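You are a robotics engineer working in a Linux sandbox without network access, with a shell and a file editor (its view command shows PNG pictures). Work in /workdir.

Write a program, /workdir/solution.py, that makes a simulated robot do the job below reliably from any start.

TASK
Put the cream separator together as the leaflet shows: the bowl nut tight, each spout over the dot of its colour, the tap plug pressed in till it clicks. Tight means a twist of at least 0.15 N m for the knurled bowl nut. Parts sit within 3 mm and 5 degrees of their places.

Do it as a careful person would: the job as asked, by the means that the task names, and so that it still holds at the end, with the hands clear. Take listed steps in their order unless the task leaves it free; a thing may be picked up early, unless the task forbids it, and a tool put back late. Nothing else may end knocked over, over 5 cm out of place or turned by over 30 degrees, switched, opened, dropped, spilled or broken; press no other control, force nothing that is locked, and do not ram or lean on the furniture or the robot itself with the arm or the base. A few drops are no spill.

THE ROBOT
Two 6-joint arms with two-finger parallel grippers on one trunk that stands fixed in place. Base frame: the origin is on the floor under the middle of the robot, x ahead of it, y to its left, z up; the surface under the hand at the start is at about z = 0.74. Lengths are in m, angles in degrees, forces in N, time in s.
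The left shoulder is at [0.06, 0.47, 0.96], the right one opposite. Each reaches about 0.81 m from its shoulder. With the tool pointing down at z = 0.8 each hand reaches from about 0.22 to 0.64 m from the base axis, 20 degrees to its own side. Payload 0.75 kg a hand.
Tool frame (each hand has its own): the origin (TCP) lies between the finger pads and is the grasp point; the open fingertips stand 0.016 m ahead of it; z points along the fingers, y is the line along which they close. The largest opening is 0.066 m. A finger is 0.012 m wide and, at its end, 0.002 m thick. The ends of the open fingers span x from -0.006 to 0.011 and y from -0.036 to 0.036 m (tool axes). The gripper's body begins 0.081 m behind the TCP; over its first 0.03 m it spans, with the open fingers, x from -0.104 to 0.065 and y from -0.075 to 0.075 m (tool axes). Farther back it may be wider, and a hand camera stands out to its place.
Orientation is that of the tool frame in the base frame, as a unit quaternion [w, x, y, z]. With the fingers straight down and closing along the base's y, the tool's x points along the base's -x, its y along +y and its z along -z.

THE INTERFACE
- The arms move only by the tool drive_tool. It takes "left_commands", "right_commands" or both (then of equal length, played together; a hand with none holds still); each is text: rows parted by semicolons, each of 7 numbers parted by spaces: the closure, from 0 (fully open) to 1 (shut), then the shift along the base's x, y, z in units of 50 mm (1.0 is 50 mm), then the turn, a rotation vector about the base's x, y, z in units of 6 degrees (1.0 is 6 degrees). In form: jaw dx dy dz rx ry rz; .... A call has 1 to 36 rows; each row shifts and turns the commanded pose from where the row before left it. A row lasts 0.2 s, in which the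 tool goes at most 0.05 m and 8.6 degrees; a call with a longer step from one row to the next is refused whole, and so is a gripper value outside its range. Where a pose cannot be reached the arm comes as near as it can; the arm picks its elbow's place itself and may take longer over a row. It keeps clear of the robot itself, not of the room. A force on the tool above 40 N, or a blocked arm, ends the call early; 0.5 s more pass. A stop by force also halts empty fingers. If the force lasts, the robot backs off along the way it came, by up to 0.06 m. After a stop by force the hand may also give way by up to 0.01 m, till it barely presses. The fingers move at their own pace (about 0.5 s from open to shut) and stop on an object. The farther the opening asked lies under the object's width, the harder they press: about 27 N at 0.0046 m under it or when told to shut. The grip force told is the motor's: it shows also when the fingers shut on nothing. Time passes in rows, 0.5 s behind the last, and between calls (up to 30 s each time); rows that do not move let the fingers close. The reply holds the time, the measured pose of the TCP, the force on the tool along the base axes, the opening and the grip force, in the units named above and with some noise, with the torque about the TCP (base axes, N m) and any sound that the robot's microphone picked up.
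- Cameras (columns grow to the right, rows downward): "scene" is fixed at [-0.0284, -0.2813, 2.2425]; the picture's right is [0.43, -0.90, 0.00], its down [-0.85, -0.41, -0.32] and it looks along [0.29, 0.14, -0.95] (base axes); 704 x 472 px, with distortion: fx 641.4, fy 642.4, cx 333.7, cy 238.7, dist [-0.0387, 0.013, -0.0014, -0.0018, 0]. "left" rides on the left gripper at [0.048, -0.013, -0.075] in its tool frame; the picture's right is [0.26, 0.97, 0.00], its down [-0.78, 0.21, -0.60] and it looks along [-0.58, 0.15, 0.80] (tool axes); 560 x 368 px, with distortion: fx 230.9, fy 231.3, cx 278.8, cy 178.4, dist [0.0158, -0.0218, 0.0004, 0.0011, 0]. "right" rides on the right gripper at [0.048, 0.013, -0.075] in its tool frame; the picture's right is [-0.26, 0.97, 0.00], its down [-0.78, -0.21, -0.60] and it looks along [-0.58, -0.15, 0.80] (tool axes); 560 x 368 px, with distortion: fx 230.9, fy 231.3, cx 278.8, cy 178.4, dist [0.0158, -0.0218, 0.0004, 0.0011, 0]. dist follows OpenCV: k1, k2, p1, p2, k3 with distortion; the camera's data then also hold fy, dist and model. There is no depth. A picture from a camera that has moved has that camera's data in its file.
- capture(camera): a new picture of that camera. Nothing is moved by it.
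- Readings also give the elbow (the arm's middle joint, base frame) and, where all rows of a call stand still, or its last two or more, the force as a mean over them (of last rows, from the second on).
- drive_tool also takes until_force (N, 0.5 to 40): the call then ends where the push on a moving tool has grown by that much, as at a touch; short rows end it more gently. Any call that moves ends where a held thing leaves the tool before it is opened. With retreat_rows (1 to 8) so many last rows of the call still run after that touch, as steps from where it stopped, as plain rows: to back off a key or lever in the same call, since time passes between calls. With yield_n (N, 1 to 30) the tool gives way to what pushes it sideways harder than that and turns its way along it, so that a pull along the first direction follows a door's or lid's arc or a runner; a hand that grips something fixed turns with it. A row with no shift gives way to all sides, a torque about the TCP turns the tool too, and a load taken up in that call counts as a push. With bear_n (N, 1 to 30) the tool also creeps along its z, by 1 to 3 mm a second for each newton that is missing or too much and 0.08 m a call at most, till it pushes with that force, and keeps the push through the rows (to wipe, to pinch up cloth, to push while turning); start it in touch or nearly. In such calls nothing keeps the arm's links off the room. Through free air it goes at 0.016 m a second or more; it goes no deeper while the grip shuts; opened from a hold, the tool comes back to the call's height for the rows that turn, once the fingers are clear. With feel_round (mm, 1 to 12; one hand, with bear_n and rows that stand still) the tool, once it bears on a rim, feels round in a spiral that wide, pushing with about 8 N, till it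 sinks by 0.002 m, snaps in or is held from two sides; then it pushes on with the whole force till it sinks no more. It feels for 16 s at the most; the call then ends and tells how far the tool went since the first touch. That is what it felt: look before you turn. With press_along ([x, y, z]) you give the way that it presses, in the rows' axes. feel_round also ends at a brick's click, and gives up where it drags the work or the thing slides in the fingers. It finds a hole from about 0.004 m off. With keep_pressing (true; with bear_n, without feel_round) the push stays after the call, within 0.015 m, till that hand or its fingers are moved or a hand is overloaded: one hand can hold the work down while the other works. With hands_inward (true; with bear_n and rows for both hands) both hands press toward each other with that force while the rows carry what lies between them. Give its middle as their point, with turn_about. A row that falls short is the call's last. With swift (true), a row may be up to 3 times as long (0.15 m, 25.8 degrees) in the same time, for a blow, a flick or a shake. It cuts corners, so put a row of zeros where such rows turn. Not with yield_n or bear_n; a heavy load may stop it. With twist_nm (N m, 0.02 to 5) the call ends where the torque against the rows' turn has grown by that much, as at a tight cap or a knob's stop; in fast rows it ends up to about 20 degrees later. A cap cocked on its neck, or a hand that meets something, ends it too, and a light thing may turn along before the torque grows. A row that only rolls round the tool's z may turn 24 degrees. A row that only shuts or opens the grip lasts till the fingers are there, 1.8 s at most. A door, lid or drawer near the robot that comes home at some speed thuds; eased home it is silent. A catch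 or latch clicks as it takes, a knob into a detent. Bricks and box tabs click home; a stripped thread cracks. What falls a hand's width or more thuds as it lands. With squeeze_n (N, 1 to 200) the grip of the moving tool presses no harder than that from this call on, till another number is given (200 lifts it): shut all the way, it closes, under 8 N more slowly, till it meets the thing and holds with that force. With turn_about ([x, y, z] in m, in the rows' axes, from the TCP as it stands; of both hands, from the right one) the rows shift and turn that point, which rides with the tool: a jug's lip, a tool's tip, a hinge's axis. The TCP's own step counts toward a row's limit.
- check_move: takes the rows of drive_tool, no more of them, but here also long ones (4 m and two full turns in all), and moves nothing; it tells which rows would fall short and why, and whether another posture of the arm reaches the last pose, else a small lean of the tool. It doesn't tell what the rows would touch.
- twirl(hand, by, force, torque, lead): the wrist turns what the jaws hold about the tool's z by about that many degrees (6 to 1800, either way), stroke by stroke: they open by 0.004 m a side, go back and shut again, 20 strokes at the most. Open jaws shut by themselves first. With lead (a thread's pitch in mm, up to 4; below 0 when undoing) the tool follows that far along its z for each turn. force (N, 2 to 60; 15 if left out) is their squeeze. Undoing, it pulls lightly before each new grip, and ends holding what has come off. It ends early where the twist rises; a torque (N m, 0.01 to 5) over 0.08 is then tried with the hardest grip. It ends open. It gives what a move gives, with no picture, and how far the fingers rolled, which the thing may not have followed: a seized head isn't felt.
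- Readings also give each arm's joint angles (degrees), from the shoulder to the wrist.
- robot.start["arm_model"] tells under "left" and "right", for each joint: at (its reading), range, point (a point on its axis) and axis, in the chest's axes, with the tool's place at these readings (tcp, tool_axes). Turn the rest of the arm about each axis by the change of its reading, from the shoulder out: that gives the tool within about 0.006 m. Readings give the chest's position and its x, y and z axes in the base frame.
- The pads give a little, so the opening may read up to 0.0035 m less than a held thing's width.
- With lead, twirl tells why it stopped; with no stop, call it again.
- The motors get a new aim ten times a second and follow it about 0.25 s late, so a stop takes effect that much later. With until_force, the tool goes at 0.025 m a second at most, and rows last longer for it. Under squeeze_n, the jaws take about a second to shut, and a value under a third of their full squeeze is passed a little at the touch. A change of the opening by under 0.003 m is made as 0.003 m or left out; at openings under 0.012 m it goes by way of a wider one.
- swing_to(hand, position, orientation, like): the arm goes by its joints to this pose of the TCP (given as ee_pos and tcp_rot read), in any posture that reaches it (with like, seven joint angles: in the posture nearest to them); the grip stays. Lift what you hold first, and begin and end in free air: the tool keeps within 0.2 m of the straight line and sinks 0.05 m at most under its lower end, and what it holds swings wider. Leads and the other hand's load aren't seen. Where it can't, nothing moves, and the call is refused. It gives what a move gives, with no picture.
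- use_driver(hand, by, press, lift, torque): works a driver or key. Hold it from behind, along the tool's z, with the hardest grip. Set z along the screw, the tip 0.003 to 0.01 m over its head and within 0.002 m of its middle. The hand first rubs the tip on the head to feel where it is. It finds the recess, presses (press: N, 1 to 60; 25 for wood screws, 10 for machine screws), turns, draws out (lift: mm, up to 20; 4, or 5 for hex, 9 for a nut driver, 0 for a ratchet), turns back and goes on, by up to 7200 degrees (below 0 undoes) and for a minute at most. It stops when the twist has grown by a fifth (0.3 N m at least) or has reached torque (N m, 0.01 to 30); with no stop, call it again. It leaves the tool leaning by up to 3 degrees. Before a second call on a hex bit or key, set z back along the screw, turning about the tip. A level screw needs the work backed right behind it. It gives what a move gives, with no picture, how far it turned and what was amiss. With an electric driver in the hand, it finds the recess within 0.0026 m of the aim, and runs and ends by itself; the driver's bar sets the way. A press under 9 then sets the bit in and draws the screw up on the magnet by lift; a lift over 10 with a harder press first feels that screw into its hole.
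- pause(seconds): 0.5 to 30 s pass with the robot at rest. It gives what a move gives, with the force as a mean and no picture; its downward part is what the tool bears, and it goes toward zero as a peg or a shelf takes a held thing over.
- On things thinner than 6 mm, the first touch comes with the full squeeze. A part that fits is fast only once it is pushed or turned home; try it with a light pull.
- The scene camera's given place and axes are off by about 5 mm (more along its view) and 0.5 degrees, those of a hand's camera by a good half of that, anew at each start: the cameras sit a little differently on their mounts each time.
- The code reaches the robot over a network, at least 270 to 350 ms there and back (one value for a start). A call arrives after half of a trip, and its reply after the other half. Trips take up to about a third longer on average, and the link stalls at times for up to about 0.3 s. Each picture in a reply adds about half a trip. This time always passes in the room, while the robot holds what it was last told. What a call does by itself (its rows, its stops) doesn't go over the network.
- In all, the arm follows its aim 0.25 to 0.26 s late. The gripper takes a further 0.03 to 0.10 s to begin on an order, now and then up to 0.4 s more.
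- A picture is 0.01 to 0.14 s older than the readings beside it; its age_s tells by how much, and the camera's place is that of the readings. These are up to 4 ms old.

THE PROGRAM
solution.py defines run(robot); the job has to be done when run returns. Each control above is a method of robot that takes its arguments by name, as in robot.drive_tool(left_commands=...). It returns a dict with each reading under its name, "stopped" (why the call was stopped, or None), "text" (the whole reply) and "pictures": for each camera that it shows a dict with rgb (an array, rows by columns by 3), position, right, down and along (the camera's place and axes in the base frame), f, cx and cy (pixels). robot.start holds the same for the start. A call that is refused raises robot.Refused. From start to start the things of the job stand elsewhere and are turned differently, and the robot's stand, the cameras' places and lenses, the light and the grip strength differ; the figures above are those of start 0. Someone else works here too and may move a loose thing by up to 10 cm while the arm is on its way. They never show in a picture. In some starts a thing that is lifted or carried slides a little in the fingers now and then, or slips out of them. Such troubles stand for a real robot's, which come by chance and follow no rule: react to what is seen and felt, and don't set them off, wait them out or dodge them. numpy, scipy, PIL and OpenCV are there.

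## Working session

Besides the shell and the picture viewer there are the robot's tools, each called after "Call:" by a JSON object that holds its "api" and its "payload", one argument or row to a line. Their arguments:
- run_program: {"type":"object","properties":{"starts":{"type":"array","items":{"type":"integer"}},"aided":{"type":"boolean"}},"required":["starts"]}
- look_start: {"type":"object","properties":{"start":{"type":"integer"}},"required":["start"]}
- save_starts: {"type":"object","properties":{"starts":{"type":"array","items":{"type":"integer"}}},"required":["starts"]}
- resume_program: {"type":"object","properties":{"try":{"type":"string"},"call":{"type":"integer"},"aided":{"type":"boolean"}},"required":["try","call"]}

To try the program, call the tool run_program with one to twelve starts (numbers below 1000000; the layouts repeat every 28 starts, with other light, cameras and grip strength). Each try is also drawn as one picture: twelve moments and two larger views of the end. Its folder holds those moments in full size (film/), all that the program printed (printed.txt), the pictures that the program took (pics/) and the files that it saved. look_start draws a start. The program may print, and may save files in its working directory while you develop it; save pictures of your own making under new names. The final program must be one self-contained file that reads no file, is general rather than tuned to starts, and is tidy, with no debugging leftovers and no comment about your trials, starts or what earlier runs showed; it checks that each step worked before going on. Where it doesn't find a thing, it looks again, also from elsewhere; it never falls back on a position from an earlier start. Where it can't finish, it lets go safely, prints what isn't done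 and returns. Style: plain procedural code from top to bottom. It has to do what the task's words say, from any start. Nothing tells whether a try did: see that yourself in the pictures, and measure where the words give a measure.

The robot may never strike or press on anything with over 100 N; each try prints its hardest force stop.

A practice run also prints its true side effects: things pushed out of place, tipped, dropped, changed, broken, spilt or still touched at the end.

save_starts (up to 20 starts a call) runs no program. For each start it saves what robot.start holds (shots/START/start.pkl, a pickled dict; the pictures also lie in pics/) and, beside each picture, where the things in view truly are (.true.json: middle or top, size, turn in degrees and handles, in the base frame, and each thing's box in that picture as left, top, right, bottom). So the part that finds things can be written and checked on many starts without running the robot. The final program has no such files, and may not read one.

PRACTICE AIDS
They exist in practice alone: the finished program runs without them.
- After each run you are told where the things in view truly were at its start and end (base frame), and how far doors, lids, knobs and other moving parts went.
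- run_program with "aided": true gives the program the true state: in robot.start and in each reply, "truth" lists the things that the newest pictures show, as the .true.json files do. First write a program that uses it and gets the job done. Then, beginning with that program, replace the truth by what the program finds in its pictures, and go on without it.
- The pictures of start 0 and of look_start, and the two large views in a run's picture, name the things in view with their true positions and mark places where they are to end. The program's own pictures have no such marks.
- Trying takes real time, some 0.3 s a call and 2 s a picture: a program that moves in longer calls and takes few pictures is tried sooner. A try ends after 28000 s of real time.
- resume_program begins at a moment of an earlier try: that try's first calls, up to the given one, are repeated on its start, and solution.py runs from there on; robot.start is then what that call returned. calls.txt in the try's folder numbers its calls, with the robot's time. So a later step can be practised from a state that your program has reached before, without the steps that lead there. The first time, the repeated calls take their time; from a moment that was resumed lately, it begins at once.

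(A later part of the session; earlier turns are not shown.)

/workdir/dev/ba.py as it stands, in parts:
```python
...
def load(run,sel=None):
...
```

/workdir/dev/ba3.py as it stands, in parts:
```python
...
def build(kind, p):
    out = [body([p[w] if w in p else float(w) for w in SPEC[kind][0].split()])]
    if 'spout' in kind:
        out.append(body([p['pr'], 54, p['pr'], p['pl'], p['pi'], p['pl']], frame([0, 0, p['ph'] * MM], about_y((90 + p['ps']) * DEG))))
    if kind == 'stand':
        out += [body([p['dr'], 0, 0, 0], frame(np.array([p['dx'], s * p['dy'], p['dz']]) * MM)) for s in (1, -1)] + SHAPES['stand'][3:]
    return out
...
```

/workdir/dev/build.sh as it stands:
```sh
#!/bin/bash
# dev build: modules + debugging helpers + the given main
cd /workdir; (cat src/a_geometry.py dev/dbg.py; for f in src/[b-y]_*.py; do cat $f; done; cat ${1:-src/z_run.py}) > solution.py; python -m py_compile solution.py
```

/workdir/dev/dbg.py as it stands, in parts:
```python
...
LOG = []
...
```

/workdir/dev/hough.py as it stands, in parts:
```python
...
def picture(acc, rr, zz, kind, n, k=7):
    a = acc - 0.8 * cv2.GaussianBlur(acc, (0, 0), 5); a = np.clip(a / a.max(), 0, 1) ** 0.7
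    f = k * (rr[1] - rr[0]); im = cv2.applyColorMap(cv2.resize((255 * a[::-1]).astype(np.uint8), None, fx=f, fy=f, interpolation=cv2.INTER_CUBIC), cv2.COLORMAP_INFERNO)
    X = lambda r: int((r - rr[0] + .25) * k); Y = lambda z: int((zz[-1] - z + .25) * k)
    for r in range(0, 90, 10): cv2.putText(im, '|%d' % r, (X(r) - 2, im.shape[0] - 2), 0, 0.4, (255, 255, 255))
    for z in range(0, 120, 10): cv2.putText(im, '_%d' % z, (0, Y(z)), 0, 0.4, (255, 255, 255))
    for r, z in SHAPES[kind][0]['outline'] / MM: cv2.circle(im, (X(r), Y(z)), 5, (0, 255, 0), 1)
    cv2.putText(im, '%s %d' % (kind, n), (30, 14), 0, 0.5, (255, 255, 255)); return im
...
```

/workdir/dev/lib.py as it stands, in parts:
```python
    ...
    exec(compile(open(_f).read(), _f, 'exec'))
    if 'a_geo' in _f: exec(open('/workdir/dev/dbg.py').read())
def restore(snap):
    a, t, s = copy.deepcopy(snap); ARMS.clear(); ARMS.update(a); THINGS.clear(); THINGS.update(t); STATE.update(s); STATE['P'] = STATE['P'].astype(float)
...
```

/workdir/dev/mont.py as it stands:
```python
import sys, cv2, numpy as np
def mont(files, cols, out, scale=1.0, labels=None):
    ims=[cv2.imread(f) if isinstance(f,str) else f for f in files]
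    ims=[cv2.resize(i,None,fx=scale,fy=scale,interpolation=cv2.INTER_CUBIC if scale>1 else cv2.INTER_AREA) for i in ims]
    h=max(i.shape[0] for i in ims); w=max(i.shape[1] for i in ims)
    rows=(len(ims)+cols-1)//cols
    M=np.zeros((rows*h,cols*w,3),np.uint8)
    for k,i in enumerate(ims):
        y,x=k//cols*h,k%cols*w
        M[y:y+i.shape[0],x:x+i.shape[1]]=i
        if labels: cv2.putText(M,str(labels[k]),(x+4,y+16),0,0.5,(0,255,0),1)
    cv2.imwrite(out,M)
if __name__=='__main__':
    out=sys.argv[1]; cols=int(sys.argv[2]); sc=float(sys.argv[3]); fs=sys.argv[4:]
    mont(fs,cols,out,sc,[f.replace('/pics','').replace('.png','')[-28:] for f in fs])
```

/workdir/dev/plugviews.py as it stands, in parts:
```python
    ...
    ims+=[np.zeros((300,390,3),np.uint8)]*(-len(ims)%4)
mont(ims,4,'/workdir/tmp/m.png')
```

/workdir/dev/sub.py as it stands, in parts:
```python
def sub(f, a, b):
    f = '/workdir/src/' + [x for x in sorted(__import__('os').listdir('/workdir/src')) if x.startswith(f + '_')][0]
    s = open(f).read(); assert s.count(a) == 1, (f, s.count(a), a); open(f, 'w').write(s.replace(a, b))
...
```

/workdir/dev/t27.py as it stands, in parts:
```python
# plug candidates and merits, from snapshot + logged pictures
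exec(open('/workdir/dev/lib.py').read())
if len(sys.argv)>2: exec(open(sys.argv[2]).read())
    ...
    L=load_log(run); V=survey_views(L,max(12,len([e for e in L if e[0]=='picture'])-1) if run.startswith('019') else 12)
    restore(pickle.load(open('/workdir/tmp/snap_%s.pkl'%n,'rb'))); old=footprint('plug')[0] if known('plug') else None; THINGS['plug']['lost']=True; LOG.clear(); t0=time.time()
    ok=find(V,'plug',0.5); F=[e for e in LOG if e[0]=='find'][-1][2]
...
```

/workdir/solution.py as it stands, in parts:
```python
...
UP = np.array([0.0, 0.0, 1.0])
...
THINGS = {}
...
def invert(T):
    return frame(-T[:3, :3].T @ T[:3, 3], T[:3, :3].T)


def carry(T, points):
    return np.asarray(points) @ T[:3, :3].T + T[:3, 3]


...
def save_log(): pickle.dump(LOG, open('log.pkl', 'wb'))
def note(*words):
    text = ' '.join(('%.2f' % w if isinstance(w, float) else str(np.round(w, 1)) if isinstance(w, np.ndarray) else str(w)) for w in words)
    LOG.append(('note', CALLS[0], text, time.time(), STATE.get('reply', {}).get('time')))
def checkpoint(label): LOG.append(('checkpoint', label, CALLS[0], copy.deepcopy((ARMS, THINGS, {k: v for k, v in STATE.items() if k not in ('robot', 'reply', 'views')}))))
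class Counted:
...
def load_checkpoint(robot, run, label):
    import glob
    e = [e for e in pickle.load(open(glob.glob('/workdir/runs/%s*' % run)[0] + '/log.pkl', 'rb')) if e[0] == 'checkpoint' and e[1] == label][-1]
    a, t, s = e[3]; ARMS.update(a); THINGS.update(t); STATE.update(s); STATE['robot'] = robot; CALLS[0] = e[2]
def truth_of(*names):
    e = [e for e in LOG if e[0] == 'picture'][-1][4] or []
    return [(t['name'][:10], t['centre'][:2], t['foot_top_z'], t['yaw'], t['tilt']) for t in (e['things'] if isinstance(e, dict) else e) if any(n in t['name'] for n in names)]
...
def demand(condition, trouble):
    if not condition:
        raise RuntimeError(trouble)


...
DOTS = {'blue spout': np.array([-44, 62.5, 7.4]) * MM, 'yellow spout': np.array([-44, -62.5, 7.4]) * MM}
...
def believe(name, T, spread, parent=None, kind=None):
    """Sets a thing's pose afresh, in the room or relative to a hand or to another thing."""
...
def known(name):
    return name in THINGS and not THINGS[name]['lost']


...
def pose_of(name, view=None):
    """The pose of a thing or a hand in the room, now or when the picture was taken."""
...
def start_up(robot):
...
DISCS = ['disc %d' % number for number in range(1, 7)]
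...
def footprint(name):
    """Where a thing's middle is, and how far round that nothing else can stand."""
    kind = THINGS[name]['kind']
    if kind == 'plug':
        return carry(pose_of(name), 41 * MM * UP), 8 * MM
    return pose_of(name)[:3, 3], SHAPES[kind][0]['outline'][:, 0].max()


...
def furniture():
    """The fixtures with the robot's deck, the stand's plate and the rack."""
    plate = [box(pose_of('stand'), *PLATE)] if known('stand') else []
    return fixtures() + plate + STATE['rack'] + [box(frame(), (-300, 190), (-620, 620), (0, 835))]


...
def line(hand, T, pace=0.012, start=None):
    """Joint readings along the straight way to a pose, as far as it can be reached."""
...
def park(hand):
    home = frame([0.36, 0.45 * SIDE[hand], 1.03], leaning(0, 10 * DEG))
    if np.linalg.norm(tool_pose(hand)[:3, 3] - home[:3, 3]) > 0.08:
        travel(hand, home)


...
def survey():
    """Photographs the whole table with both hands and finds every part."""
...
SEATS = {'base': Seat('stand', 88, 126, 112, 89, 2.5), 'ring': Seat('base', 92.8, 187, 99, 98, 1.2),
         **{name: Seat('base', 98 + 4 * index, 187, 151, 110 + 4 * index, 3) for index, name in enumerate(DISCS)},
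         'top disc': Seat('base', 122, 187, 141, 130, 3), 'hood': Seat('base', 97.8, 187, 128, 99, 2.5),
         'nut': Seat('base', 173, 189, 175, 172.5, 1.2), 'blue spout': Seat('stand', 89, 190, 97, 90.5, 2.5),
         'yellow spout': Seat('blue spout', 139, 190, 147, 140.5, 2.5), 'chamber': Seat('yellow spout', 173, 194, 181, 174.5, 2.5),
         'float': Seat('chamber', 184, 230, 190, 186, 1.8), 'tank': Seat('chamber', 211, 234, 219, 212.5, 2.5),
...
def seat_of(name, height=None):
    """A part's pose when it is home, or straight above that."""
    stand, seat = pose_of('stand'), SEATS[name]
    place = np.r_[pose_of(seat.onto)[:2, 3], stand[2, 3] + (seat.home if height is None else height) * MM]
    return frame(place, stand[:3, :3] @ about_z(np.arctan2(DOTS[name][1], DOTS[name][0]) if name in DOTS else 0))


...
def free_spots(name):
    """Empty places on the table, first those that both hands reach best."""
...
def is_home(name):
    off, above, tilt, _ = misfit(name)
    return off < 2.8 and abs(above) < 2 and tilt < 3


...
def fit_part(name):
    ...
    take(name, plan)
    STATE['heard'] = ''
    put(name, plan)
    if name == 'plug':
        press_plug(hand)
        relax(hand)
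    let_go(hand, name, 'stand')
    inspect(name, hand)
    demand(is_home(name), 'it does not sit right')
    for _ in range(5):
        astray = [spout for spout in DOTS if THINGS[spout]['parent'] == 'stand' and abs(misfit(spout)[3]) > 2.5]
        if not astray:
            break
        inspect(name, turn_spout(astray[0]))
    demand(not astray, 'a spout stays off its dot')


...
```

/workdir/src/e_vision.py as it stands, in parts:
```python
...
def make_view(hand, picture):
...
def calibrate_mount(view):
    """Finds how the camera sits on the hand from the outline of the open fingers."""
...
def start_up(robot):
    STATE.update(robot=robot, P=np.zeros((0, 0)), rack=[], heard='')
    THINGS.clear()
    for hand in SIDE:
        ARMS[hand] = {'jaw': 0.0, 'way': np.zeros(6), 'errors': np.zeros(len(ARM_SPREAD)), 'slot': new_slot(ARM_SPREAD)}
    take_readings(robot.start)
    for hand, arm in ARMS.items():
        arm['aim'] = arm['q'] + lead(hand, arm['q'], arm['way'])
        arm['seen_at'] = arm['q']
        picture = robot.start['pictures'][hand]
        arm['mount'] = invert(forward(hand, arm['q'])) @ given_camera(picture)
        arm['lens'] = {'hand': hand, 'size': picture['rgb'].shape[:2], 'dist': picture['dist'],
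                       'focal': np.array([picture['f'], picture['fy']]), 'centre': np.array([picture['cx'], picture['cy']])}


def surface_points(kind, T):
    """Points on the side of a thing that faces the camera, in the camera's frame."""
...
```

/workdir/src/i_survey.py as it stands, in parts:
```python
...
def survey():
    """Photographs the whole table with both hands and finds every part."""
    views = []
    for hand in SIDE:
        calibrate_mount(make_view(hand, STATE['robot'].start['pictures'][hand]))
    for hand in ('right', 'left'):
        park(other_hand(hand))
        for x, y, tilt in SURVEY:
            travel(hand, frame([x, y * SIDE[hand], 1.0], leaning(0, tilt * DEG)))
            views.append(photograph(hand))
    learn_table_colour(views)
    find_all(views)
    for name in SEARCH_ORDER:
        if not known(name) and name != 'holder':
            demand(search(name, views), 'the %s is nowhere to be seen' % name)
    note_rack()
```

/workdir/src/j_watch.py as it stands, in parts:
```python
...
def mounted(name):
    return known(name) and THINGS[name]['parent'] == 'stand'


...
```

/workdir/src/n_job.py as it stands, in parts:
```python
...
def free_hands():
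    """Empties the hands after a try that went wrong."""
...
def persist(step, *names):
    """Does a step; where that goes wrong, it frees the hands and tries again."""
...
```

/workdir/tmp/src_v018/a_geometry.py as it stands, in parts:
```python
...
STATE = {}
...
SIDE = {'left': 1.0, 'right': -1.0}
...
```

View /workdir/start0/pics/000_scene.png

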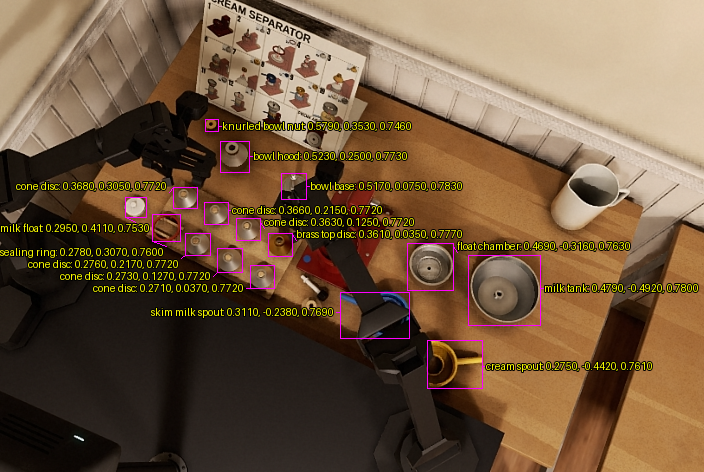

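```bash
cd /workdir; cat > src/z_run.py <<'EOF'
def steps():
    """The job in the leaflet's order: what each step is to achieve, the step and its part."""
    for name in SEATS:
        if name == 'blue spout':
            yield 'bring the plug within reach', lay_out_plug, ()
        yield 'fit the ' + name, fit_part, (name,)
        if name == 'nut':
            yield 'tighten the nut', tighten, ()
        if name in ('blue spout', 'yellow spout', 'chamber', 'tank', 'plug'):
            yield 'set the spouts over their dots', set_spouts, ()


def run(robot):
    start_up(robot)
    to_do = [('find the parts', survey, ())] + list(steps())
    try:
        while to_do:
            _, step, names = to_do[0]
            persist(step, *names)
            to_do.pop(0)
    except Exception as trouble:
        print('Stopped: %s. Not done: %s.' % (trouble, ', '.join(dict.fromkeys(aim for aim, _, _ in to_do))))
    for clear_away, arguments in (free_hands, ()), (park, ('right',)), (park, ('left',)):
        try:
            clear_away(*arguments)
        except Exception as trouble:
            print('The hands may not be clear: %s.' % trouble)
EOF
cat > dev/xmain.py <<'EOF'
def run(robot):
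    robot = Counted(robot)
    try:
        if RESUME:
            load_checkpoint(robot, *RESUME)
        else:
            start_up(robot)
            survey()
            checkpoint('survey')
        for name in list(SEATS):
            if name not in PARTS: del SEATS[name]
        todo = list(steps())
        if RESUME and RESUME[1] != 'survey':
            todo = todo[int(RESUME[1].split()[0]) + 1:]
        first = len(list(steps())) - len(todo)
        for index, (aim, step, names) in enumerate(todo, first):
            persist(step, *names)
            note('DONE', aim, truth_of(*TRUTH.get(names[0], names)) if names else '')
            checkpoint('%d %s' % (index, aim))
            save_log()
    except Exception as e:
        import traceback; note('CRASH', traceback.format_exc()); print(traceback.format_exc()[-300:])
    try:
        free_hands(); park('right'); park('left')
    except Exception as e:
        import traceback; note('CRASH', traceback.format_exc()); print(traceback.format_exc()[-300:])
    save_log()
TRUTH = {'blue spout': ['skim'], 'yellow spout': ['spout'], 'chamber': ['chamber', 'spout'], 'tank': ['tank', 'spout'], 'plug': ['plug', 'tank'], 'top disc': ['brass']}
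EOF
cat > dev/mk.sh <<'EOF'
#!/bin/bash
# mk.sh "python expr for PARTS" ["RESUME tuple"] : dev build
cd /workdir; (sed '/^def run(robot)/,$d' src/z_run.py; echo "PARTS = $1"; echo "RESUME = ${2:-None}"; cat dev/xmain.py) > tmp/main.py; dev/build.sh tmp/main.py
EOF
chmod +x dev/mk.sh
python - <<'EOF'
import re
exec(open('/workdir/dev/sub.py').read())
sub('n', """    demand(is_home(name), 'it does not sit right')
""", """    demand(is_home(name), 'it does not sit right')
    if name == 'hood':
        for inner in DISCS + ['top disc', 'ring']:
            if mounted(inner):
                del THINGS[inner]
""")
EOF
cat dev/sub.py; dev/mk.sh "['blue spout','yellow spout','chamber','float','tank','plug']"; tail -50 solution.py | head -20
```

```text
def sub(f, a, b):
    f = '/workdir/src/' + [x for x in sorted(__import__('os').listdir('/workdir/src')) if x.startswith(f + '_')][0]
    s = open(f).read(); assert s.count(a) == 1, (f, s.count(a), a); open(f, 'w').write(s.replace(a, b))
def redef(f, name, text):
    """replaces a whole top-level function"""
    import re
    f = '/workdir/src/' + [x for x in sorted(__import__('os').listdir('/workdir/src')) if x.startswith(f + '_')][0]
    s = open(f).read(); m = re.search(r'^def %s\(.*?(?=^\S|\Z)' % name, s, re.S | re.M); assert m, name
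    open(f, 'w').write(s[:m.start()] + (text.strip('\n') + '\n\n\n' if text.strip() else '') + s[m.end():])
            return step(*names)
        except Exception as error:
            trouble = error
            import traceback; note('TROUBLE', step.__name__, names, str(error), '' if isinstance(error, RuntimeError) else traceback.format_exc()); print(step.__name__, *names, error)  #dbg
            photograph('left'); photograph('right')  #dbg
    raise trouble


def steps():
    """The job in the leaflet's order: what each step is to achieve, the step and its part."""
    for name in SEATS:
        if name == 'blue spout':
            yield 'bring the plug within reach', lay_out_plug, ()
        yield 'fit the ' + name, fit_part, (name,)
        if name == 'nut':
            yield 'tighten the nut', tighten, ()
        if name in ('blue spout', 'yellow spout', 'chamber', 'tank', 'plug'):
            yield 'set the spouts over their dots', set_spouts, ()
```

```bash
cd /workdir; python - <<'EOF'
exec(open('/workdir/dev/sub.py').read())
sub('i', """    views = []
    for hand in SIDE:
        calibrate_mount(make_view(hand, STATE['robot'].start['pictures'][hand]))
    for hand in ('right', 'left'):""", """    views = []
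    for hand in ('right', 'left'):""")
sub('e', """'centre': np.array([picture['cx'], picture['cy']])}
""", """'centre': np.array([picture['cx'], picture['cy']])}
    for hand in SIDE:
        calibrate_mount(make_view(hand, robot.start['pictures'][hand]))
""")
EOF
dev/mk.sh "['blue spout','yellow spout','chamber','float','tank','plug']"
```

```text
(no output)
```

Call:
{"api": "run_program", "payload": {
  "starts": [2,3,6,9,10,16,24,27],
  "aided": true
}}

```text
start 2: the program crashed; ended at 162 s after 62 calls; force stops 0; side effects: none; picture: runs/020_start2/film.png
truly, at the start (base frame, m): bowl base middle [0.6, 0.119, 0.783], turned -73.0 degrees; sealing ring middle [0.286, 0.348, 0.76], turned -83.0 degrees; cone disc middle [0.298, 0.259, 0.772], turned -83.0 degrees; cone disc middle [0.309, 0.17, 0.772], turned -83.0 degrees; cone disc middle [0.32, 0.08, 0.772], turned -83.0 degrees; cone disc middle [0.376, 0.359, 0.772], turned -83.0 degrees; cone disc middle [0.387, 0.27, 0.772], turned -83.0 degrees; cone disc middle [0.398, 0.181, 0.772], turned -83.0 degrees; brass top disc middle [0.41, 0.092, 0.777], turned -83.0 degrees; bowl hood middle [0.553, 0.427, 0.773], turned -7.0 degrees; skim milk spout middle [0.353, -0.213, 0.769], turned -18.0 degrees; cream spout middle [0.289, -0.394, 0.761], turned -91.0 degrees; float chamber middle [0.692, -0.189, 0.763], turned 146.0 degrees; milk float middle [0.407, 0.471, 0.753], turned -121.0 degrees; milk tank middle [0.557, -0.503, 0.78], turned 143.0 degrees; knurled bowl nut middle [0.582, 0.221, 0.746], turned 167.0 degrees
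truly, at the end (base frame, m): bowl base middle [0.6, 0.119, 0.783], turned -73.0 degrees; sealing ring middle [0.286, 0.348, 0.76], turned -83.0 degrees; cone disc middle [0.298, 0.259, 0.772], turned -83.0 degrees; cone disc middle [0.309, 0.17, 0.772], turned -83.0 degrees; cone disc middle [0.32, 0.08, 0.772], turned -83.0 degrees; cone disc middle [0.376, 0.359, 0.772], turned -83.0 degrees; cone disc middle [0.398, 0.181, 0.772], turned -83.0 degrees; brass top disc middle [0.41, 0.092, 0.777], turned -83.0 degrees; bowl hood middle [0.553, 0.427, 0.773], turned -7.0 degrees; skim milk spout middle [0.437, -0.024, 0.858], turned 126.0 degrees; cream spout middle [0.289, -0.394, 0.761], turned -91.0 degrees; float chamber middle [0.692, -0.189, 0.763], turned 146.0 degrees; milk float middle [0.407, 0.471, 0.753], turned -121.0 degrees; milk tank middle [0.557, -0.503, 0.78], turned 143.0 degrees; knurled bowl nut middle [0.582, 0.221, 0.746], turned 167.0 degrees; tap plug middle [0.521, -0.257, 0.75], turned -72.0 degrees
fit_part blue spout a part is no longer where it was
n run
    save_log()
    ~~~~~~~~^^
  File "solution.py", line 142, in save_log
    def save_log(): pickle.dump(LOG, open('log.pkl', 'wb'))
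                    ~~~~~~~~~~~^^^^^^^^^^^^^^^^^^^^^^^^^^^^
_pickle.PicklingError: Can't pickle <class '<run_path>.Grip'>: import of module '<run_path>' failed

Traceback (most recent call last):
  File "solution.py", line 2138, in run
    save_log()
    ~~~~~~~~^^
  File "solution.py", line 142, in save_log
    def save_log(): pickle.dump(LOG, open('log.pkl', 'wb'))
                    ~~~~~~~~~~~^^^^^^^^^^^^^^^^^^^^^^^^^^^^
_pickle.PicklingError: Can't pickle <class '<run_path>.Grip'>: import of module '<run_path>' failed

start 3: the program crashed; ended at 144 s after 58 calls; force stops 0; side effects: none; picture: runs/020_start3/film.png
truly, at the start (base frame, m): bowl base middle [0.504, 0.04, 0.783], turned 14.0 degrees; sealing ring middle [0.304, 0.325, 0.76], turned -92.0 degrees; cone disc middle [0.301, 0.235, 0.772], turned -92.0 degrees; cone disc middle [0.297, 0.146, 0.772], turned -92.0 degrees; cone disc middle [0.294, 0.056, 0.772], turned -92.0 degrees; cone disc middle [0.394, 0.322, 0.772], turned -92.0 degrees; cone disc middle [0.391, 0.232, 0.772], turned -92.0 degrees; cone disc middle [0.387, 0.142, 0.772], turned -92.0 degrees; brass top disc middle [0.384, 0.052, 0.777], turned -92.0 degrees; bowl hood middle [0.516, 0.172, 0.773], turned -8.0 degrees; skim milk spout middle [0.331, -0.268, 0.769], turned -15.0 degrees; cream spout middle [0.273, -0.475, 0.761], turned -113.0 degrees; float chamber middle [0.576, -0.302, 0.763], turned -47.0 degrees; milk float middle [0.519, 0.269, 0.753], turned 5.0 degrees; milk tank middle [0.513, -0.475, 0.78], turned 2.0 degrees; knurled bowl nut middle [0.469, 0.368, 0.746], turned 89.0 degrees
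truly, at the end (base frame, m): bowl base middle [0.504, 0.04, 0.783], turned 14.0 degrees; sealing ring middle [0.304, 0.325, 0.76], turned -92.0 degrees; cone disc middle [0.301, 0.235, 0.772], turned -92.0 degrees; cone disc middle [0.297, 0.146, 0.772], turned -92.0 degrees; cone disc middle [0.294, 0.056, 0.772], turned -92.0 degrees; cone disc middle [0.394, 0.322, 0.772], turned -92.0 degrees; cone disc middle [0.391, 0.232, 0.772], turned -92.0 degrees; cone disc middle [0.387, 0.142, 0.772], turned -92.0 degrees; brass top disc middle [0.384, 0.052, 0.777], turned -92.0 degrees; bowl hood middle [0.516, 0.172, 0.773], turned -8.0 degrees; skim milk spout middle [0.386, -0.075, 0.858], turned 126.0 degrees; cream spout middle [0.273, -0.475, 0.761], turned -113.0 degrees; float chamber middle [0.576, -0.302, 0.763], turned -47.0 degrees; milk float middle [0.519, 0.269, 0.753], turned 5.0 degrees; milk tank middle [0.513, -0.475, 0.78], turned 2.0 degrees; knurled bowl nut middle [0.469, 0.368, 0.746], turned 89.0 degrees
n run
    save_log()
    ~~~~~~~~^^
  File "solution.py", line 142, in save_log
    def save_log(): pickle.dump(LOG, open('log.pkl', 'wb'))
                    ~~~~~~~~~~~^^^^^^^^^^^^^^^^^^^^^^^^^^^^
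_pickle.PicklingError: Can't pickle <class '<run_path>.Grip'>: import of module '<run_path>' failed

Traceback (most recent call last):
  File "solution.py", line 2138, in run
    save_log()
    ~~~~~~~~^^
  File "solution.py", line 142, in save_log
    def save_log(): pickle.dump(LOG, open('log.pkl', 'wb'))
                    ~~~~~~~~~~~^^^^^^^^^^^^^^^^^^^^^^^^^^^^
_pickle.PicklingError: Can't pickle <class '<run_path>.Grip'>: import of module '<run_path>' failed

start 6: the program crashed; ended at 127 s after 47 calls; force stops 0; side effects: none; picture: runs/020_start6/film.png
truly, at the start (base frame, m): bowl base middle [0.5, 0.087, 0.783], turned 22.0 degrees; sealing ring middle [0.282, 0.358, 0.76], turned -90.0 degrees; cone disc middle [0.283, 0.268, 0.772], turned -90.0 degrees; cone disc middle [0.284, 0.178, 0.772], turned -90.0 degrees; cone disc middle [0.284, 0.088, 0.772], turned -90.0 degrees; cone disc middle [0.372, 0.359, 0.772], turned -90.0 degrees; cone disc middle [0.373, 0.269, 0.772], turned -90.0 degrees; cone disc middle [0.374, 0.179, 0.772], turned -90.0 degrees; brass top disc middle [0.374, 0.089, 0.777], turned -90.0 degrees; bowl hood middle [0.562, 0.235, 0.773], turned -83.0 degrees; skim milk spout middle [0.356, -0.206, 0.769], turned 5.0 degrees; cream spout middle [0.279, -0.408, 0.761], turned -76.0 degrees; float chamber middle [0.625, -0.203, 0.763], turned 1.0 degrees; milk float middle [0.453, 0.506, 0.753], turned -143.0 degrees; milk tank middle [0.529, -0.426, 0.78], turned -69.0 degrees; knurled bowl nut middle [0.488, 0.221, 0.746], turned 2.0 degrees
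truly, at the end (base frame, m): bowl base middle [0.5, 0.087, 0.783], turned 22.0 degrees; sealing ring middle [0.282, 0.358, 0.76], turned -90.0 degrees; cone disc middle [0.283, 0.268, 0.772], turned -90.0 degrees; cone disc middle [0.284, 0.178, 0.772], turned -90.0 degrees; cone disc middle [0.284, 0.088, 0.772], turned -90.0 degrees; cone disc middle [0.372, 0.359, 0.772], turned -90.0 degrees; cone disc middle [0.373, 0.269, 0.772], turned -90.0 degrees; cone disc middle [0.374, 0.179, 0.772], turned -90.0 degrees; brass top disc middle [0.374, 0.089, 0.777], turned -90.0 degrees; bowl hood middle [0.562, 0.235, 0.773], turned -83.0 degrees; skim milk spout middle [0.356, -0.206, 0.769], turned 5.0 degrees; cream spout middle [0.279, -0.408, 0.761], turned -76.0 degrees; float chamber middle [0.625, -0.203, 0.763], turned 1.0 degrees; milk float middle [0.453, 0.506, 0.753], turned -143.0 degrees; milk tank middle [0.529, -0.426, 0.78], turned -69.0 degrees; knurled bowl nut middle [0.488, 0.221, 0.746], turned 2.0 degrees
n run
    save_log()
    ~~~~~~~~^^
  File "solution.py", line 142, in save_log
    def save_log(): pickle.dump(LOG, open('log.pkl', 'wb'))
                    ~~~~~~~~~~~^^^^^^^^^^^^^^^^^^^^^^^^^^^^
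_pickle.PicklingError: Can't pickle <class '<run_path>.Grip'>: import of module '<run_path>' failed

Traceback (most recent call last):
  File "solution.py", line 2138, in run
    save_log()
    ~~~~~~~~^^
  File "solution.py", line 142, in save_log
    def save_log(): pickle.dump(LOG, open('log.pkl', 'wb'))
                    ~~~~~~~~~~~^^^^^^^^^^^^^^^^^^^^^^^^^^^^
_pickle.PicklingError: Can't pickle <class '<run_path>.Grip'>: import of module '<run_path>' failed

start 9: the program crashed; ended at 136 s after 53 calls; force stops 0; side effects: none; picture: runs/020_start9/film.png
truly, at the start (base frame, m): bowl base middle [0.556, 0.081, 0.783], turned 172.0 degrees; sealing ring middle [0.341, 0.417, 0.76], turned -110.0 degrees; cone disc middle [0.311, 0.332, 0.772], turned -110.0 degrees; cone disc middle [0.281, 0.247, 0.772], turned -110.0 degrees; cone disc middle [0.251, 0.162, 0.772], turned -110.0 degrees; cone disc middle [0.426, 0.386, 0.772], turned -110.0 degrees; cone disc middle [0.396, 0.302, 0.772], turned -110.0 degrees; cone disc middle [0.366, 0.217, 0.772], turned -110.0 degrees; brass top disc middle [0.335, 0.132, 0.777], turned -110.0 degrees; bowl hood middle [0.538, 0.191, 0.773], turned 85.0 degrees; skim milk spout middle [0.362, -0.223, 0.769], turned -2.0 degrees; cream spout middle [0.292, -0.363, 0.761], turned 3.0 degrees; float chamber middle [0.664, -0.255, 0.763], turned 167.0 degrees; milk float middle [0.557, 0.418, 0.753], turned 165.0 degrees; milk tank middle [0.521, -0.501, 0.78], turned 92.0 degrees; knurled bowl nut middle [0.573, 0.323, 0.746], turned 117.0 degrees
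truly, at the end (base frame, m): bowl base middle [0.556, 0.081, 0.783], turned 172.0 degrees; sealing ring middle [0.341, 0.417, 0.76], turned -110.0 degrees; cone disc middle [0.311, 0.332, 0.772], turned -110.0 degrees; cone disc middle [0.281, 0.247, 0.772], turned -110.0 degrees; cone disc middle [0.251, 0.162, 0.772], turned -110.0 degrees; cone disc middle [0.426, 0.386, 0.772], turned -110.0 degrees; cone disc middle [0.396, 0.302, 0.772], turned -110.0 degrees; cone disc middle [0.366, 0.217, 0.772], turned -110.0 degrees; brass top disc middle [0.335, 0.132, 0.777], turned -110.0 degrees; bowl hood middle [0.538, 0.191, 0.773], turned 85.0 degrees; skim milk spout middle [0.362, -0.223, 0.769], turned -2.0 degrees; cream spout middle [0.292, -0.363, 0.761], turned 3.0 degrees; float chamber middle [0.664, -0.255, 0.763], turned 167.0 degrees; milk float middle [0.557, 0.418, 0.753], turned 165.0 degrees; milk tank middle [0.521, -0.501, 0.78], turned 92.0 degrees; knurled bowl nut middle [0.573, 0.323, 0.746], turned 117.0 degrees
n run
    save_log()
    ~~~~~~~~^^
  File "solution.py", line 142, in save_log
    def save_log(): pickle.dump(LOG, open('log.pkl', 'wb'))
                    ~~~~~~~~~~~^^^^^^^^^^^^^^^^^^^^^^^^^^^^
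_pickle.PicklingError: Can't pickle <class '<run_path>.Grip'>: import of module '<run_path>' failed

Traceback (most recent call last):
  File "solution.py", line 2138, in run
    save_log()
    ~~~~~~~~^^
  File "solution.py", line 142, in save_log
    def save_log(): pickle.dump(LOG, open('log.pkl', 'wb'))
                    ~~~~~~~~~~~^^^^^^^^^^^^^^^^^^^^^^^^^^^^
_pickle.PicklingError: Can't pickle <class '<run_path>.Grip'>: import of module '<run_path>' failed

start 10: the program crashed; ended at 168 s after 66 calls; force stops 0; side effects: none; picture: runs/020_start10/film.png
truly, at the start (base frame, m): bowl base middle [0.539, 0.072, 0.783], turned -109.0 degrees; sealing ring middle [0.278, 0.357, 0.76], turned -94.0 degrees; cone disc middle [0.272, 0.267, 0.772], turned -94.0 degrees; cone disc middle [0.267, 0.177, 0.772], turned -94.0 degrees; cone disc middle [0.261, 0.087, 0.772], turned -94.0 degrees; cone disc middle [0.368, 0.351, 0.772], turned -94.0 degrees; cone disc middle [0.362, 0.261, 0.772], turned -94.0 degrees; cone disc middle [0.357, 0.172, 0.772], turned -94.0 degrees; brass top disc middle [0.351, 0.082, 0.777], turned -94.0 degrees; bowl hood middle [0.482, 0.22, 0.773], turned -103.0 degrees; skim milk spout middle [0.339, -0.26, 0.769], turned 9.0 degrees; cream spout middle [0.314, -0.451, 0.761], turned -127.0 degrees; float chamber middle [0.566, -0.297, 0.763], turned -33.0 degrees; milk float middle [0.505, 0.343, 0.753], turned -166.0 degrees; milk tank middle [0.537, -0.529, 0.78], turned -21.0 degrees; knurled bowl nut middle [0.562, 0.169, 0.746], turned -26.0 degrees
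truly, at the end (base frame, m): bowl base middle [0.539, 0.072, 0.783], turned -109.0 degrees; sealing ring middle [0.278, 0.357, 0.76], turned -94.0 degrees; cone disc middle [0.272, 0.267, 0.772], turned -94.0 degrees; cone disc middle [0.267, 0.177, 0.772], turned -94.0 degrees; cone disc middle [0.261, 0.087, 0.772], turned -94.0 degrees; cone disc middle [0.368, 0.351, 0.772], turned -94.0 degrees; cone disc middle [0.362, 0.261, 0.772], turned -94.0 degrees; cone disc middle [0.357, 0.172, 0.772], turned -94.0 degrees; brass top disc middle [0.351, 0.082, 0.777], turned -94.0 degrees; bowl hood middle [0.482, 0.22, 0.773], turned -103.0 degrees; skim milk spout middle [0.339, -0.26, 0.769], turned 9.0 degrees; cream spout middle [0.314, -0.451, 0.761], turned -127.0 degrees; float chamber middle [0.566, -0.297, 0.763], turned -33.0 degrees; milk float middle [0.505, 0.343, 0.753], turned -166.0 degrees; milk tank middle [0.537, -0.529, 0.78], turned -21.0 degrees; knurled bowl nut middle [0.562, 0.169, 0.746], turned -26.0 degrees
lay_out_plug a part is no longer where it was
lay_out_plug a part is no longer where it was
n run
    save_log()
    ~~~~~~~~^^
  File "solution.py", line 142, in save_log
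    def save_log(): pickle.dump(LOG, open('log.pkl', 'wb'))
                    ~~~~~~~~~~~^^^^^^^^^^^^^^^^^^^^^^^^^^^^
_pickle.PicklingError: Can't pickle <class '<run_path>.Grip'>: import of module '<run_path>' failed

Traceback (most recent call last):
  File "solution.py", line 2138, in run
    save_log()
    ~~~~~~~~^^
  File "solution.py", line 142, in save_log
    def save_log(): pickle.dump(LOG, open('log.pkl', 'wb'))
                    ~~~~~~~~~~~^^^^^^^^^^^^^^^^^^^^^^^^^^^^
_pickle.PicklingError: Can't pickle <class '<run_path>.Grip'>: import of module '<run_path>' failed

start 16: the program crashed; ended at 161 s after 64 calls; force stops 0; side effects: none; picture: runs/020_start16/film.png
truly, at the start (base frame, m): bowl base middle [0.556, 0.093, 0.783], turned -103.0 degrees; sealing ring middle [0.286, 0.377, 0.76], turned -86.0 degrees; cone disc middle [0.292, 0.288, 0.772], turned -86.0 degrees; cone disc middle [0.298, 0.198, 0.772], turned -86.0 degrees; cone disc middle [0.304, 0.108, 0.772], turned -86.0 degrees; cone disc middle [0.376, 0.383, 0.772], turned -86.0 degrees; cone disc middle [0.382, 0.294, 0.772], turned -86.0 degrees; cone disc middle [0.388, 0.204, 0.772], turned -86.0 degrees; brass top disc middle [0.394, 0.114, 0.777], turned -86.0 degrees; bowl hood middle [0.511, 0.38, 0.773], turned -109.0 degrees; skim milk spout middle [0.381, -0.218, 0.769], turned -15.0 degrees; cream spout middle [0.417, -0.415, 0.761], turned -97.0 degrees; float chamber middle [0.572, -0.251, 0.763], turned -22.0 degrees; milk float middle [0.512, 0.243, 0.753], turned 54.0 degrees; milk tank middle [0.62, -0.517, 0.78], turned 158.0 degrees; knurled bowl nut middle [0.616, 0.244, 0.746], turned 136.0 degrees
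truly, at the end (base frame, m): bowl base middle [0.556, 0.093, 0.783], turned -103.0 degrees; sealing ring middle [0.286, 0.377, 0.76], turned -86.0 degrees; cone disc middle [0.292, 0.288, 0.772], turned -86.0 degrees; cone disc middle [0.298, 0.198, 0.772], turned -86.0 degrees; cone disc middle [0.304, 0.108, 0.772], turned -86.0 degrees; cone disc middle [0.376, 0.383, 0.772], turned -86.0 degrees; cone disc middle [0.382, 0.294, 0.772], turned -86.0 degrees; cone disc middle [0.388, 0.204, 0.772], turned -86.0 degrees; brass top disc middle [0.394, 0.114, 0.777], turned -86.0 degrees; bowl hood middle [0.511, 0.38, 0.773], turned -109.0 degrees; skim milk spout middle [0.436, -0.024, 0.858], turned 125.0 degrees; cream spout middle [0.417, -0.415, 0.761], turned -97.0 degrees; float chamber middle [0.572, -0.251, 0.763], turned -22.0 degrees; milk float middle [0.512, 0.243, 0.753], turned 54.0 degrees; milk tank middle [0.62, -0.517, 0.78], turned 158.0 degrees; knurled bowl nut middle [0.616, 0.244, 0.746], turned 136.0 degrees
fit_part blue spout a part is no longer where it was
n run
    save_log()
    ~~~~~~~~^^
  File "solution.py", line 142, in save_log
    def save_log(): pickle.dump(LOG, open('log.pkl', 'wb'))
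                    ~~~~~~~~~~~^^^^^^^^^^^^^^^^^^^^^^^^^^^^
_pickle.PicklingError: Can't pickle <class '<run_path>.Grip'>: import of module '<run_path>' failed

Traceback (most recent call last):
  File "solution.py", line 2138, in run
    save_log()
    ~~~~~~~~^^
  File "solution.py", line 142, in save_log
    def save_log(): pickle.dump(LOG, open('log.pkl', 'wb'))
                    ~~~~~~~~~~~^^^^^^^^^^^^^^^^^^^^^^^^^^^^
_pickle.PicklingError: Can't pickle <class '<run_path>.Grip'>: import of module '<run_path>' failed

start 24: the program crashed; ended at 131 s after 47 calls; force stops 0; side effects: none; picture: runs/020_start24/film.png
truly, at the start (base frame, m): bowl base middle [0.507, -0.008, 0.783], turned -121.0 degrees; sealing ring middle [0.26, 0.273, 0.76], turned -91.0 degrees; cone disc middle [0.259, 0.183, 0.772], turned -91.0 degrees; cone disc middle [0.257, 0.093, 0.772], turned -91.0 degrees; cone disc middle [0.255, 0.003, 0.772], turned -91.0 degrees; cone disc middle [0.35, 0.271, 0.772], turned -91.0 degrees; cone disc middle [0.348, 0.181, 0.772], turned -91.0 degrees; cone disc middle [0.347, 0.091, 0.772], turned -91.0 degrees; brass top disc middle [0.345, 0.001, 0.777], turned -91.0 degrees; bowl hood middle [0.443, 0.099, 0.773], turned -92.0 degrees; skim milk spout middle [0.281, -0.318, 0.769], turned -15.0 degrees; cream spout middle [0.286, -0.534, 0.761], turned -107.0 degrees; float chamber middle [0.58, -0.284, 0.763], turned -65.0 degrees; milk float middle [0.531, 0.194, 0.753], turned -82.0 degrees; milk tank middle [0.499, -0.57, 0.78], turned -36.0 degrees; knurled bowl nut middle [0.457, 0.227, 0.746], turned -112.0 degrees
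truly, at the end (base frame, m): bowl base middle [0.507, -0.008, 0.783], turned -121.0 degrees; sealing ring middle [0.26, 0.273, 0.76], turned -91.0 degrees; cone disc middle [0.259, 0.183, 0.772], turned -91.0 degrees; cone disc middle [0.257, 0.093, 0.772], turned -91.0 degrees; cone disc middle [0.255, 0.003, 0.772], turned -91.0 degrees; cone disc middle [0.35, 0.271, 0.772], turned -91.0 degrees; cone disc middle [0.348, 0.181, 0.772], turned -91.0 degrees; cone disc middle [0.347, 0.091, 0.772], turned -91.0 degrees; brass top disc middle [0.345, 0.001, 0.777], turned -91.0 degrees; bowl hood middle [0.443, 0.099, 0.773], turned -92.0 degrees; skim milk spout middle [0.281, -0.318, 0.769], turned -15.0 degrees; cream spout middle [0.286, -0.534, 0.761], turned -107.0 degrees; float chamber middle [0.58, -0.284, 0.763], turned -65.0 degrees; milk float middle [0.531, 0.194, 0.753], turned -82.0 degrees; milk tank middle [0.499, -0.57, 0.78], turned -36.0 degrees; knurled bowl nut middle [0.457, 0.227, 0.746], turned -112.0 degrees
n run
    save_log()
    ~~~~~~~~^^
  File "solution.py", line 142, in save_log
    def save_log(): pickle.dump(LOG, open('log.pkl', 'wb'))
                    ~~~~~~~~~~~^^^^^^^^^^^^^^^^^^^^^^^^^^^^
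_pickle.PicklingError: Can't pickle <class '<run_path>.Grip'>: import of module '<run_path>' failed

Traceback (most recent call last):
  File "solution.py", line 2138, in run
    save_log()
    ~~~~~~~~^^
  File "solution.py", line 142, in save_log
    def save_log(): pickle.dump(LOG, open('log.pkl', 'wb'))
                    ~~~~~~~~~~~^^^^^^^^^^^^^^^^^^^^^^^^^^^^
_pickle.PicklingError: Can't pickle <class '<run_path>.Grip'>: import of module '<run_path>' failed

start 27: the program crashed; ended at 119 s after 47 calls; force stops 0; side effects: none; picture: runs/020_start27/film.png
truly, at the start (base frame, m): bowl base middle [0.472, 0.028, 0.783], turned -88.0 degrees; sealing ring middle [0.227, 0.258, 0.76], turned -87.0 degrees; cone disc middle [0.233, 0.168, 0.772], turned -87.0 degrees; cone disc middle [0.238, 0.079, 0.772], turned -87.0 degrees; cone disc middle [0.244, -0.011, 0.772], turned -87.0 degrees; cone disc middle [0.317, 0.264, 0.772], turned -87.0 degrees; cone disc middle [0.323, 0.174, 0.772], turned -87.0 degrees; cone disc middle [0.328, 0.084, 0.772], turned -87.0 degrees; brass top disc middle [0.333, -0.006, 0.777], turned -87.0 degrees; bowl hood middle [0.446, 0.165, 0.773], turned 74.0 degrees; skim milk spout middle [0.362, -0.288, 0.769], turned -167.0 degrees; cream spout middle [0.262, -0.496, 0.761], turned 74.0 degrees; float chamber middle [0.548, -0.336, 0.763], turned -133.0 degrees; milk float middle [0.445, 0.358, 0.753], turned 75.0 degrees; milk tank middle [0.527, -0.538, 0.78], turned -108.0 degrees; knurled bowl nut middle [0.497, 0.259, 0.746], turned -17.0 degrees
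truly, at the end (base frame, m): bowl base middle [0.472, 0.028, 0.783], turned -88.0 degrees; sealing ring middle [0.227, 0.258, 0.76], turned -87.0 degrees; cone disc middle [0.233, 0.168, 0.772], turned -87.0 degrees; cone disc middle [0.238, 0.079, 0.772], turned -87.0 degrees; cone disc middle [0.244, -0.011, 0.772], turned -87.0 degrees; cone disc middle [0.317, 0.264, 0.772], turned -87.0 degrees; cone disc middle [0.323, 0.174, 0.772], turned -87.0 degrees; cone disc middle [0.328, 0.084, 0.772], turned -87.0 degrees; brass top disc middle [0.333, -0.006, 0.777], turned -87.0 degrees; bowl hood middle [0.446, 0.165, 0.773], turned 74.0 degrees; skim milk spout middle [0.362, -0.288, 0.769], turned -167.0 degrees; cream spout middle [0.262, -0.496, 0.761], turned 74.0 degrees; float chamber middle [0.548, -0.336, 0.763], turned -133.0 degrees; milk float middle [0.445, 0.358, 0.753], turned 75.0 degrees; milk tank middle [0.527, -0.538, 0.78], turned -108.0 degrees; knurled bowl nut middle [0.497, 0.259, 0.746], turned -17.0 degrees
n run
    save_log()
    ~~~~~~~~^^
  File "solution.py", line 142, in save_log
    def save_log(): pickle.dump(LOG, open('log.pkl', 'wb'))
                    ~~~~~~~~~~~^^^^^^^^^^^^^^^^^^^^^^^^^^^^
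_pickle.PicklingError: Can't pickle <class '<run_path>.Grip'>: import of module '<run_path>' failed

Traceback (most recent call last):
  File "solution.py", line 2138, in run
    save_log()
    ~~~~~~~~^^
  File "solution.py", line 142, in save_log
    def save_log(): pickle.dump(LOG, open('log.pkl', 'wb'))
                    ~~~~~~~~~~~^^^^^^^^^^^^^^^^^^^^^^^^^^^^
_pickle.PicklingError: Can't pickle <class '<run_path>.Grip'>: import of module '<run_path>' failed
```

```bash
cd /workdir; python - <<'EOF'
s=open('dev/dbg.py').read()
s=s.replace("def save_log(): pickle.dump(LOG, open('log.pkl', 'wb'))","""def save_log():
    import copyreg, types
    copyreg.pickle(Grip, lambda g: (types.SimpleNamespace, (), dict(g._asdict())))
    try: pickle.dump(LOG, open('log.pkl', 'wb'))
    except Exception as e: print('log not saved', e)""")
open('dev/dbg.py','w').write(s)
EOF
dev/mk.sh "['blue spout','yellow spout','chamber','float','tank','plug']"; cd tmp; python - <<'EOF'
import runpy,pickle
g=runpy.run_path('../solution.py'); g['LOG'].append(g['GRIPS']['plug'][0]); g['save_log'](); print(pickle.load(open('log.pkl','rb')))
EOF
cd ..; cat > dev/t29.py <<'EOF'
# top view of a layout with free spots
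exec(open('/workdir/dev/lib.py').read())
ims=[]
for n in sys.argv[1].split(','):
    restore(pickle.load(open('/workdir/tmp/snap_%s.pkl'%n,'rb')))
    S=0.55; im=np.full((int(620*S),int(1250*S),3),255,np.uint8)
    px=lambda p:(int((0.6-p[1])*1000*S),int((0.8-p[0])*1000*S))
    for back,half in furniture():
        T=invert(back); c=carry(T,np.array([[1,1,-1],[1,-1,-1],[-1,-1,-1],[-1,1,-1]])*half)
        cv2.polylines(im,[np.array([px(p) for p in c])],True,(150,150,150))
    for name in THINGS:
        if not known(name): continue
        T=pose_of(name)
        if name=='plug': cv2.line(im,px(T[:3,3]),px(carry(T,0.082*UP)),(0,0,255),3); cv2.circle(im,px(carry(T,0.073*UP)),6,(0,0,0),-1)
        else:
            cv2.circle(im,px(T[:3,3]),int(footprint(name)[1]*1000*S),(200,100,0),1); cv2.putText(im,name[:3],px(T[:3,3]+[0,0.02,0]),0,0.35,(0,0,0))
        if name in DOTS: cv2.line(im,px(T[:3,3]),px(carry(T,[0.117,0,0])),(200,100,0),2)
    for name in list(SEATS)[:11]: believe(name,invert(pose_of('stand'))@seat_of(name),np.zeros(6),'stand')
    for i,s in enumerate(free_spots('plug')): cv2.putText(im,str(i),px(s),0,0.45,(0,160,0))
    cv2.putText(im,n,(5,20),0,0.7,(0,0,0),2); ims.append(im)
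mont(ims,2,'/workdir/tmp/m.png')
EOF
python dev/t29.py 4,5,7,8,13,15,25,0
```

```text
[namespace(radius=0, height=73, along=9, opening=40, width=23.4, release=37, tilts=range(30, 151, 10))]
```

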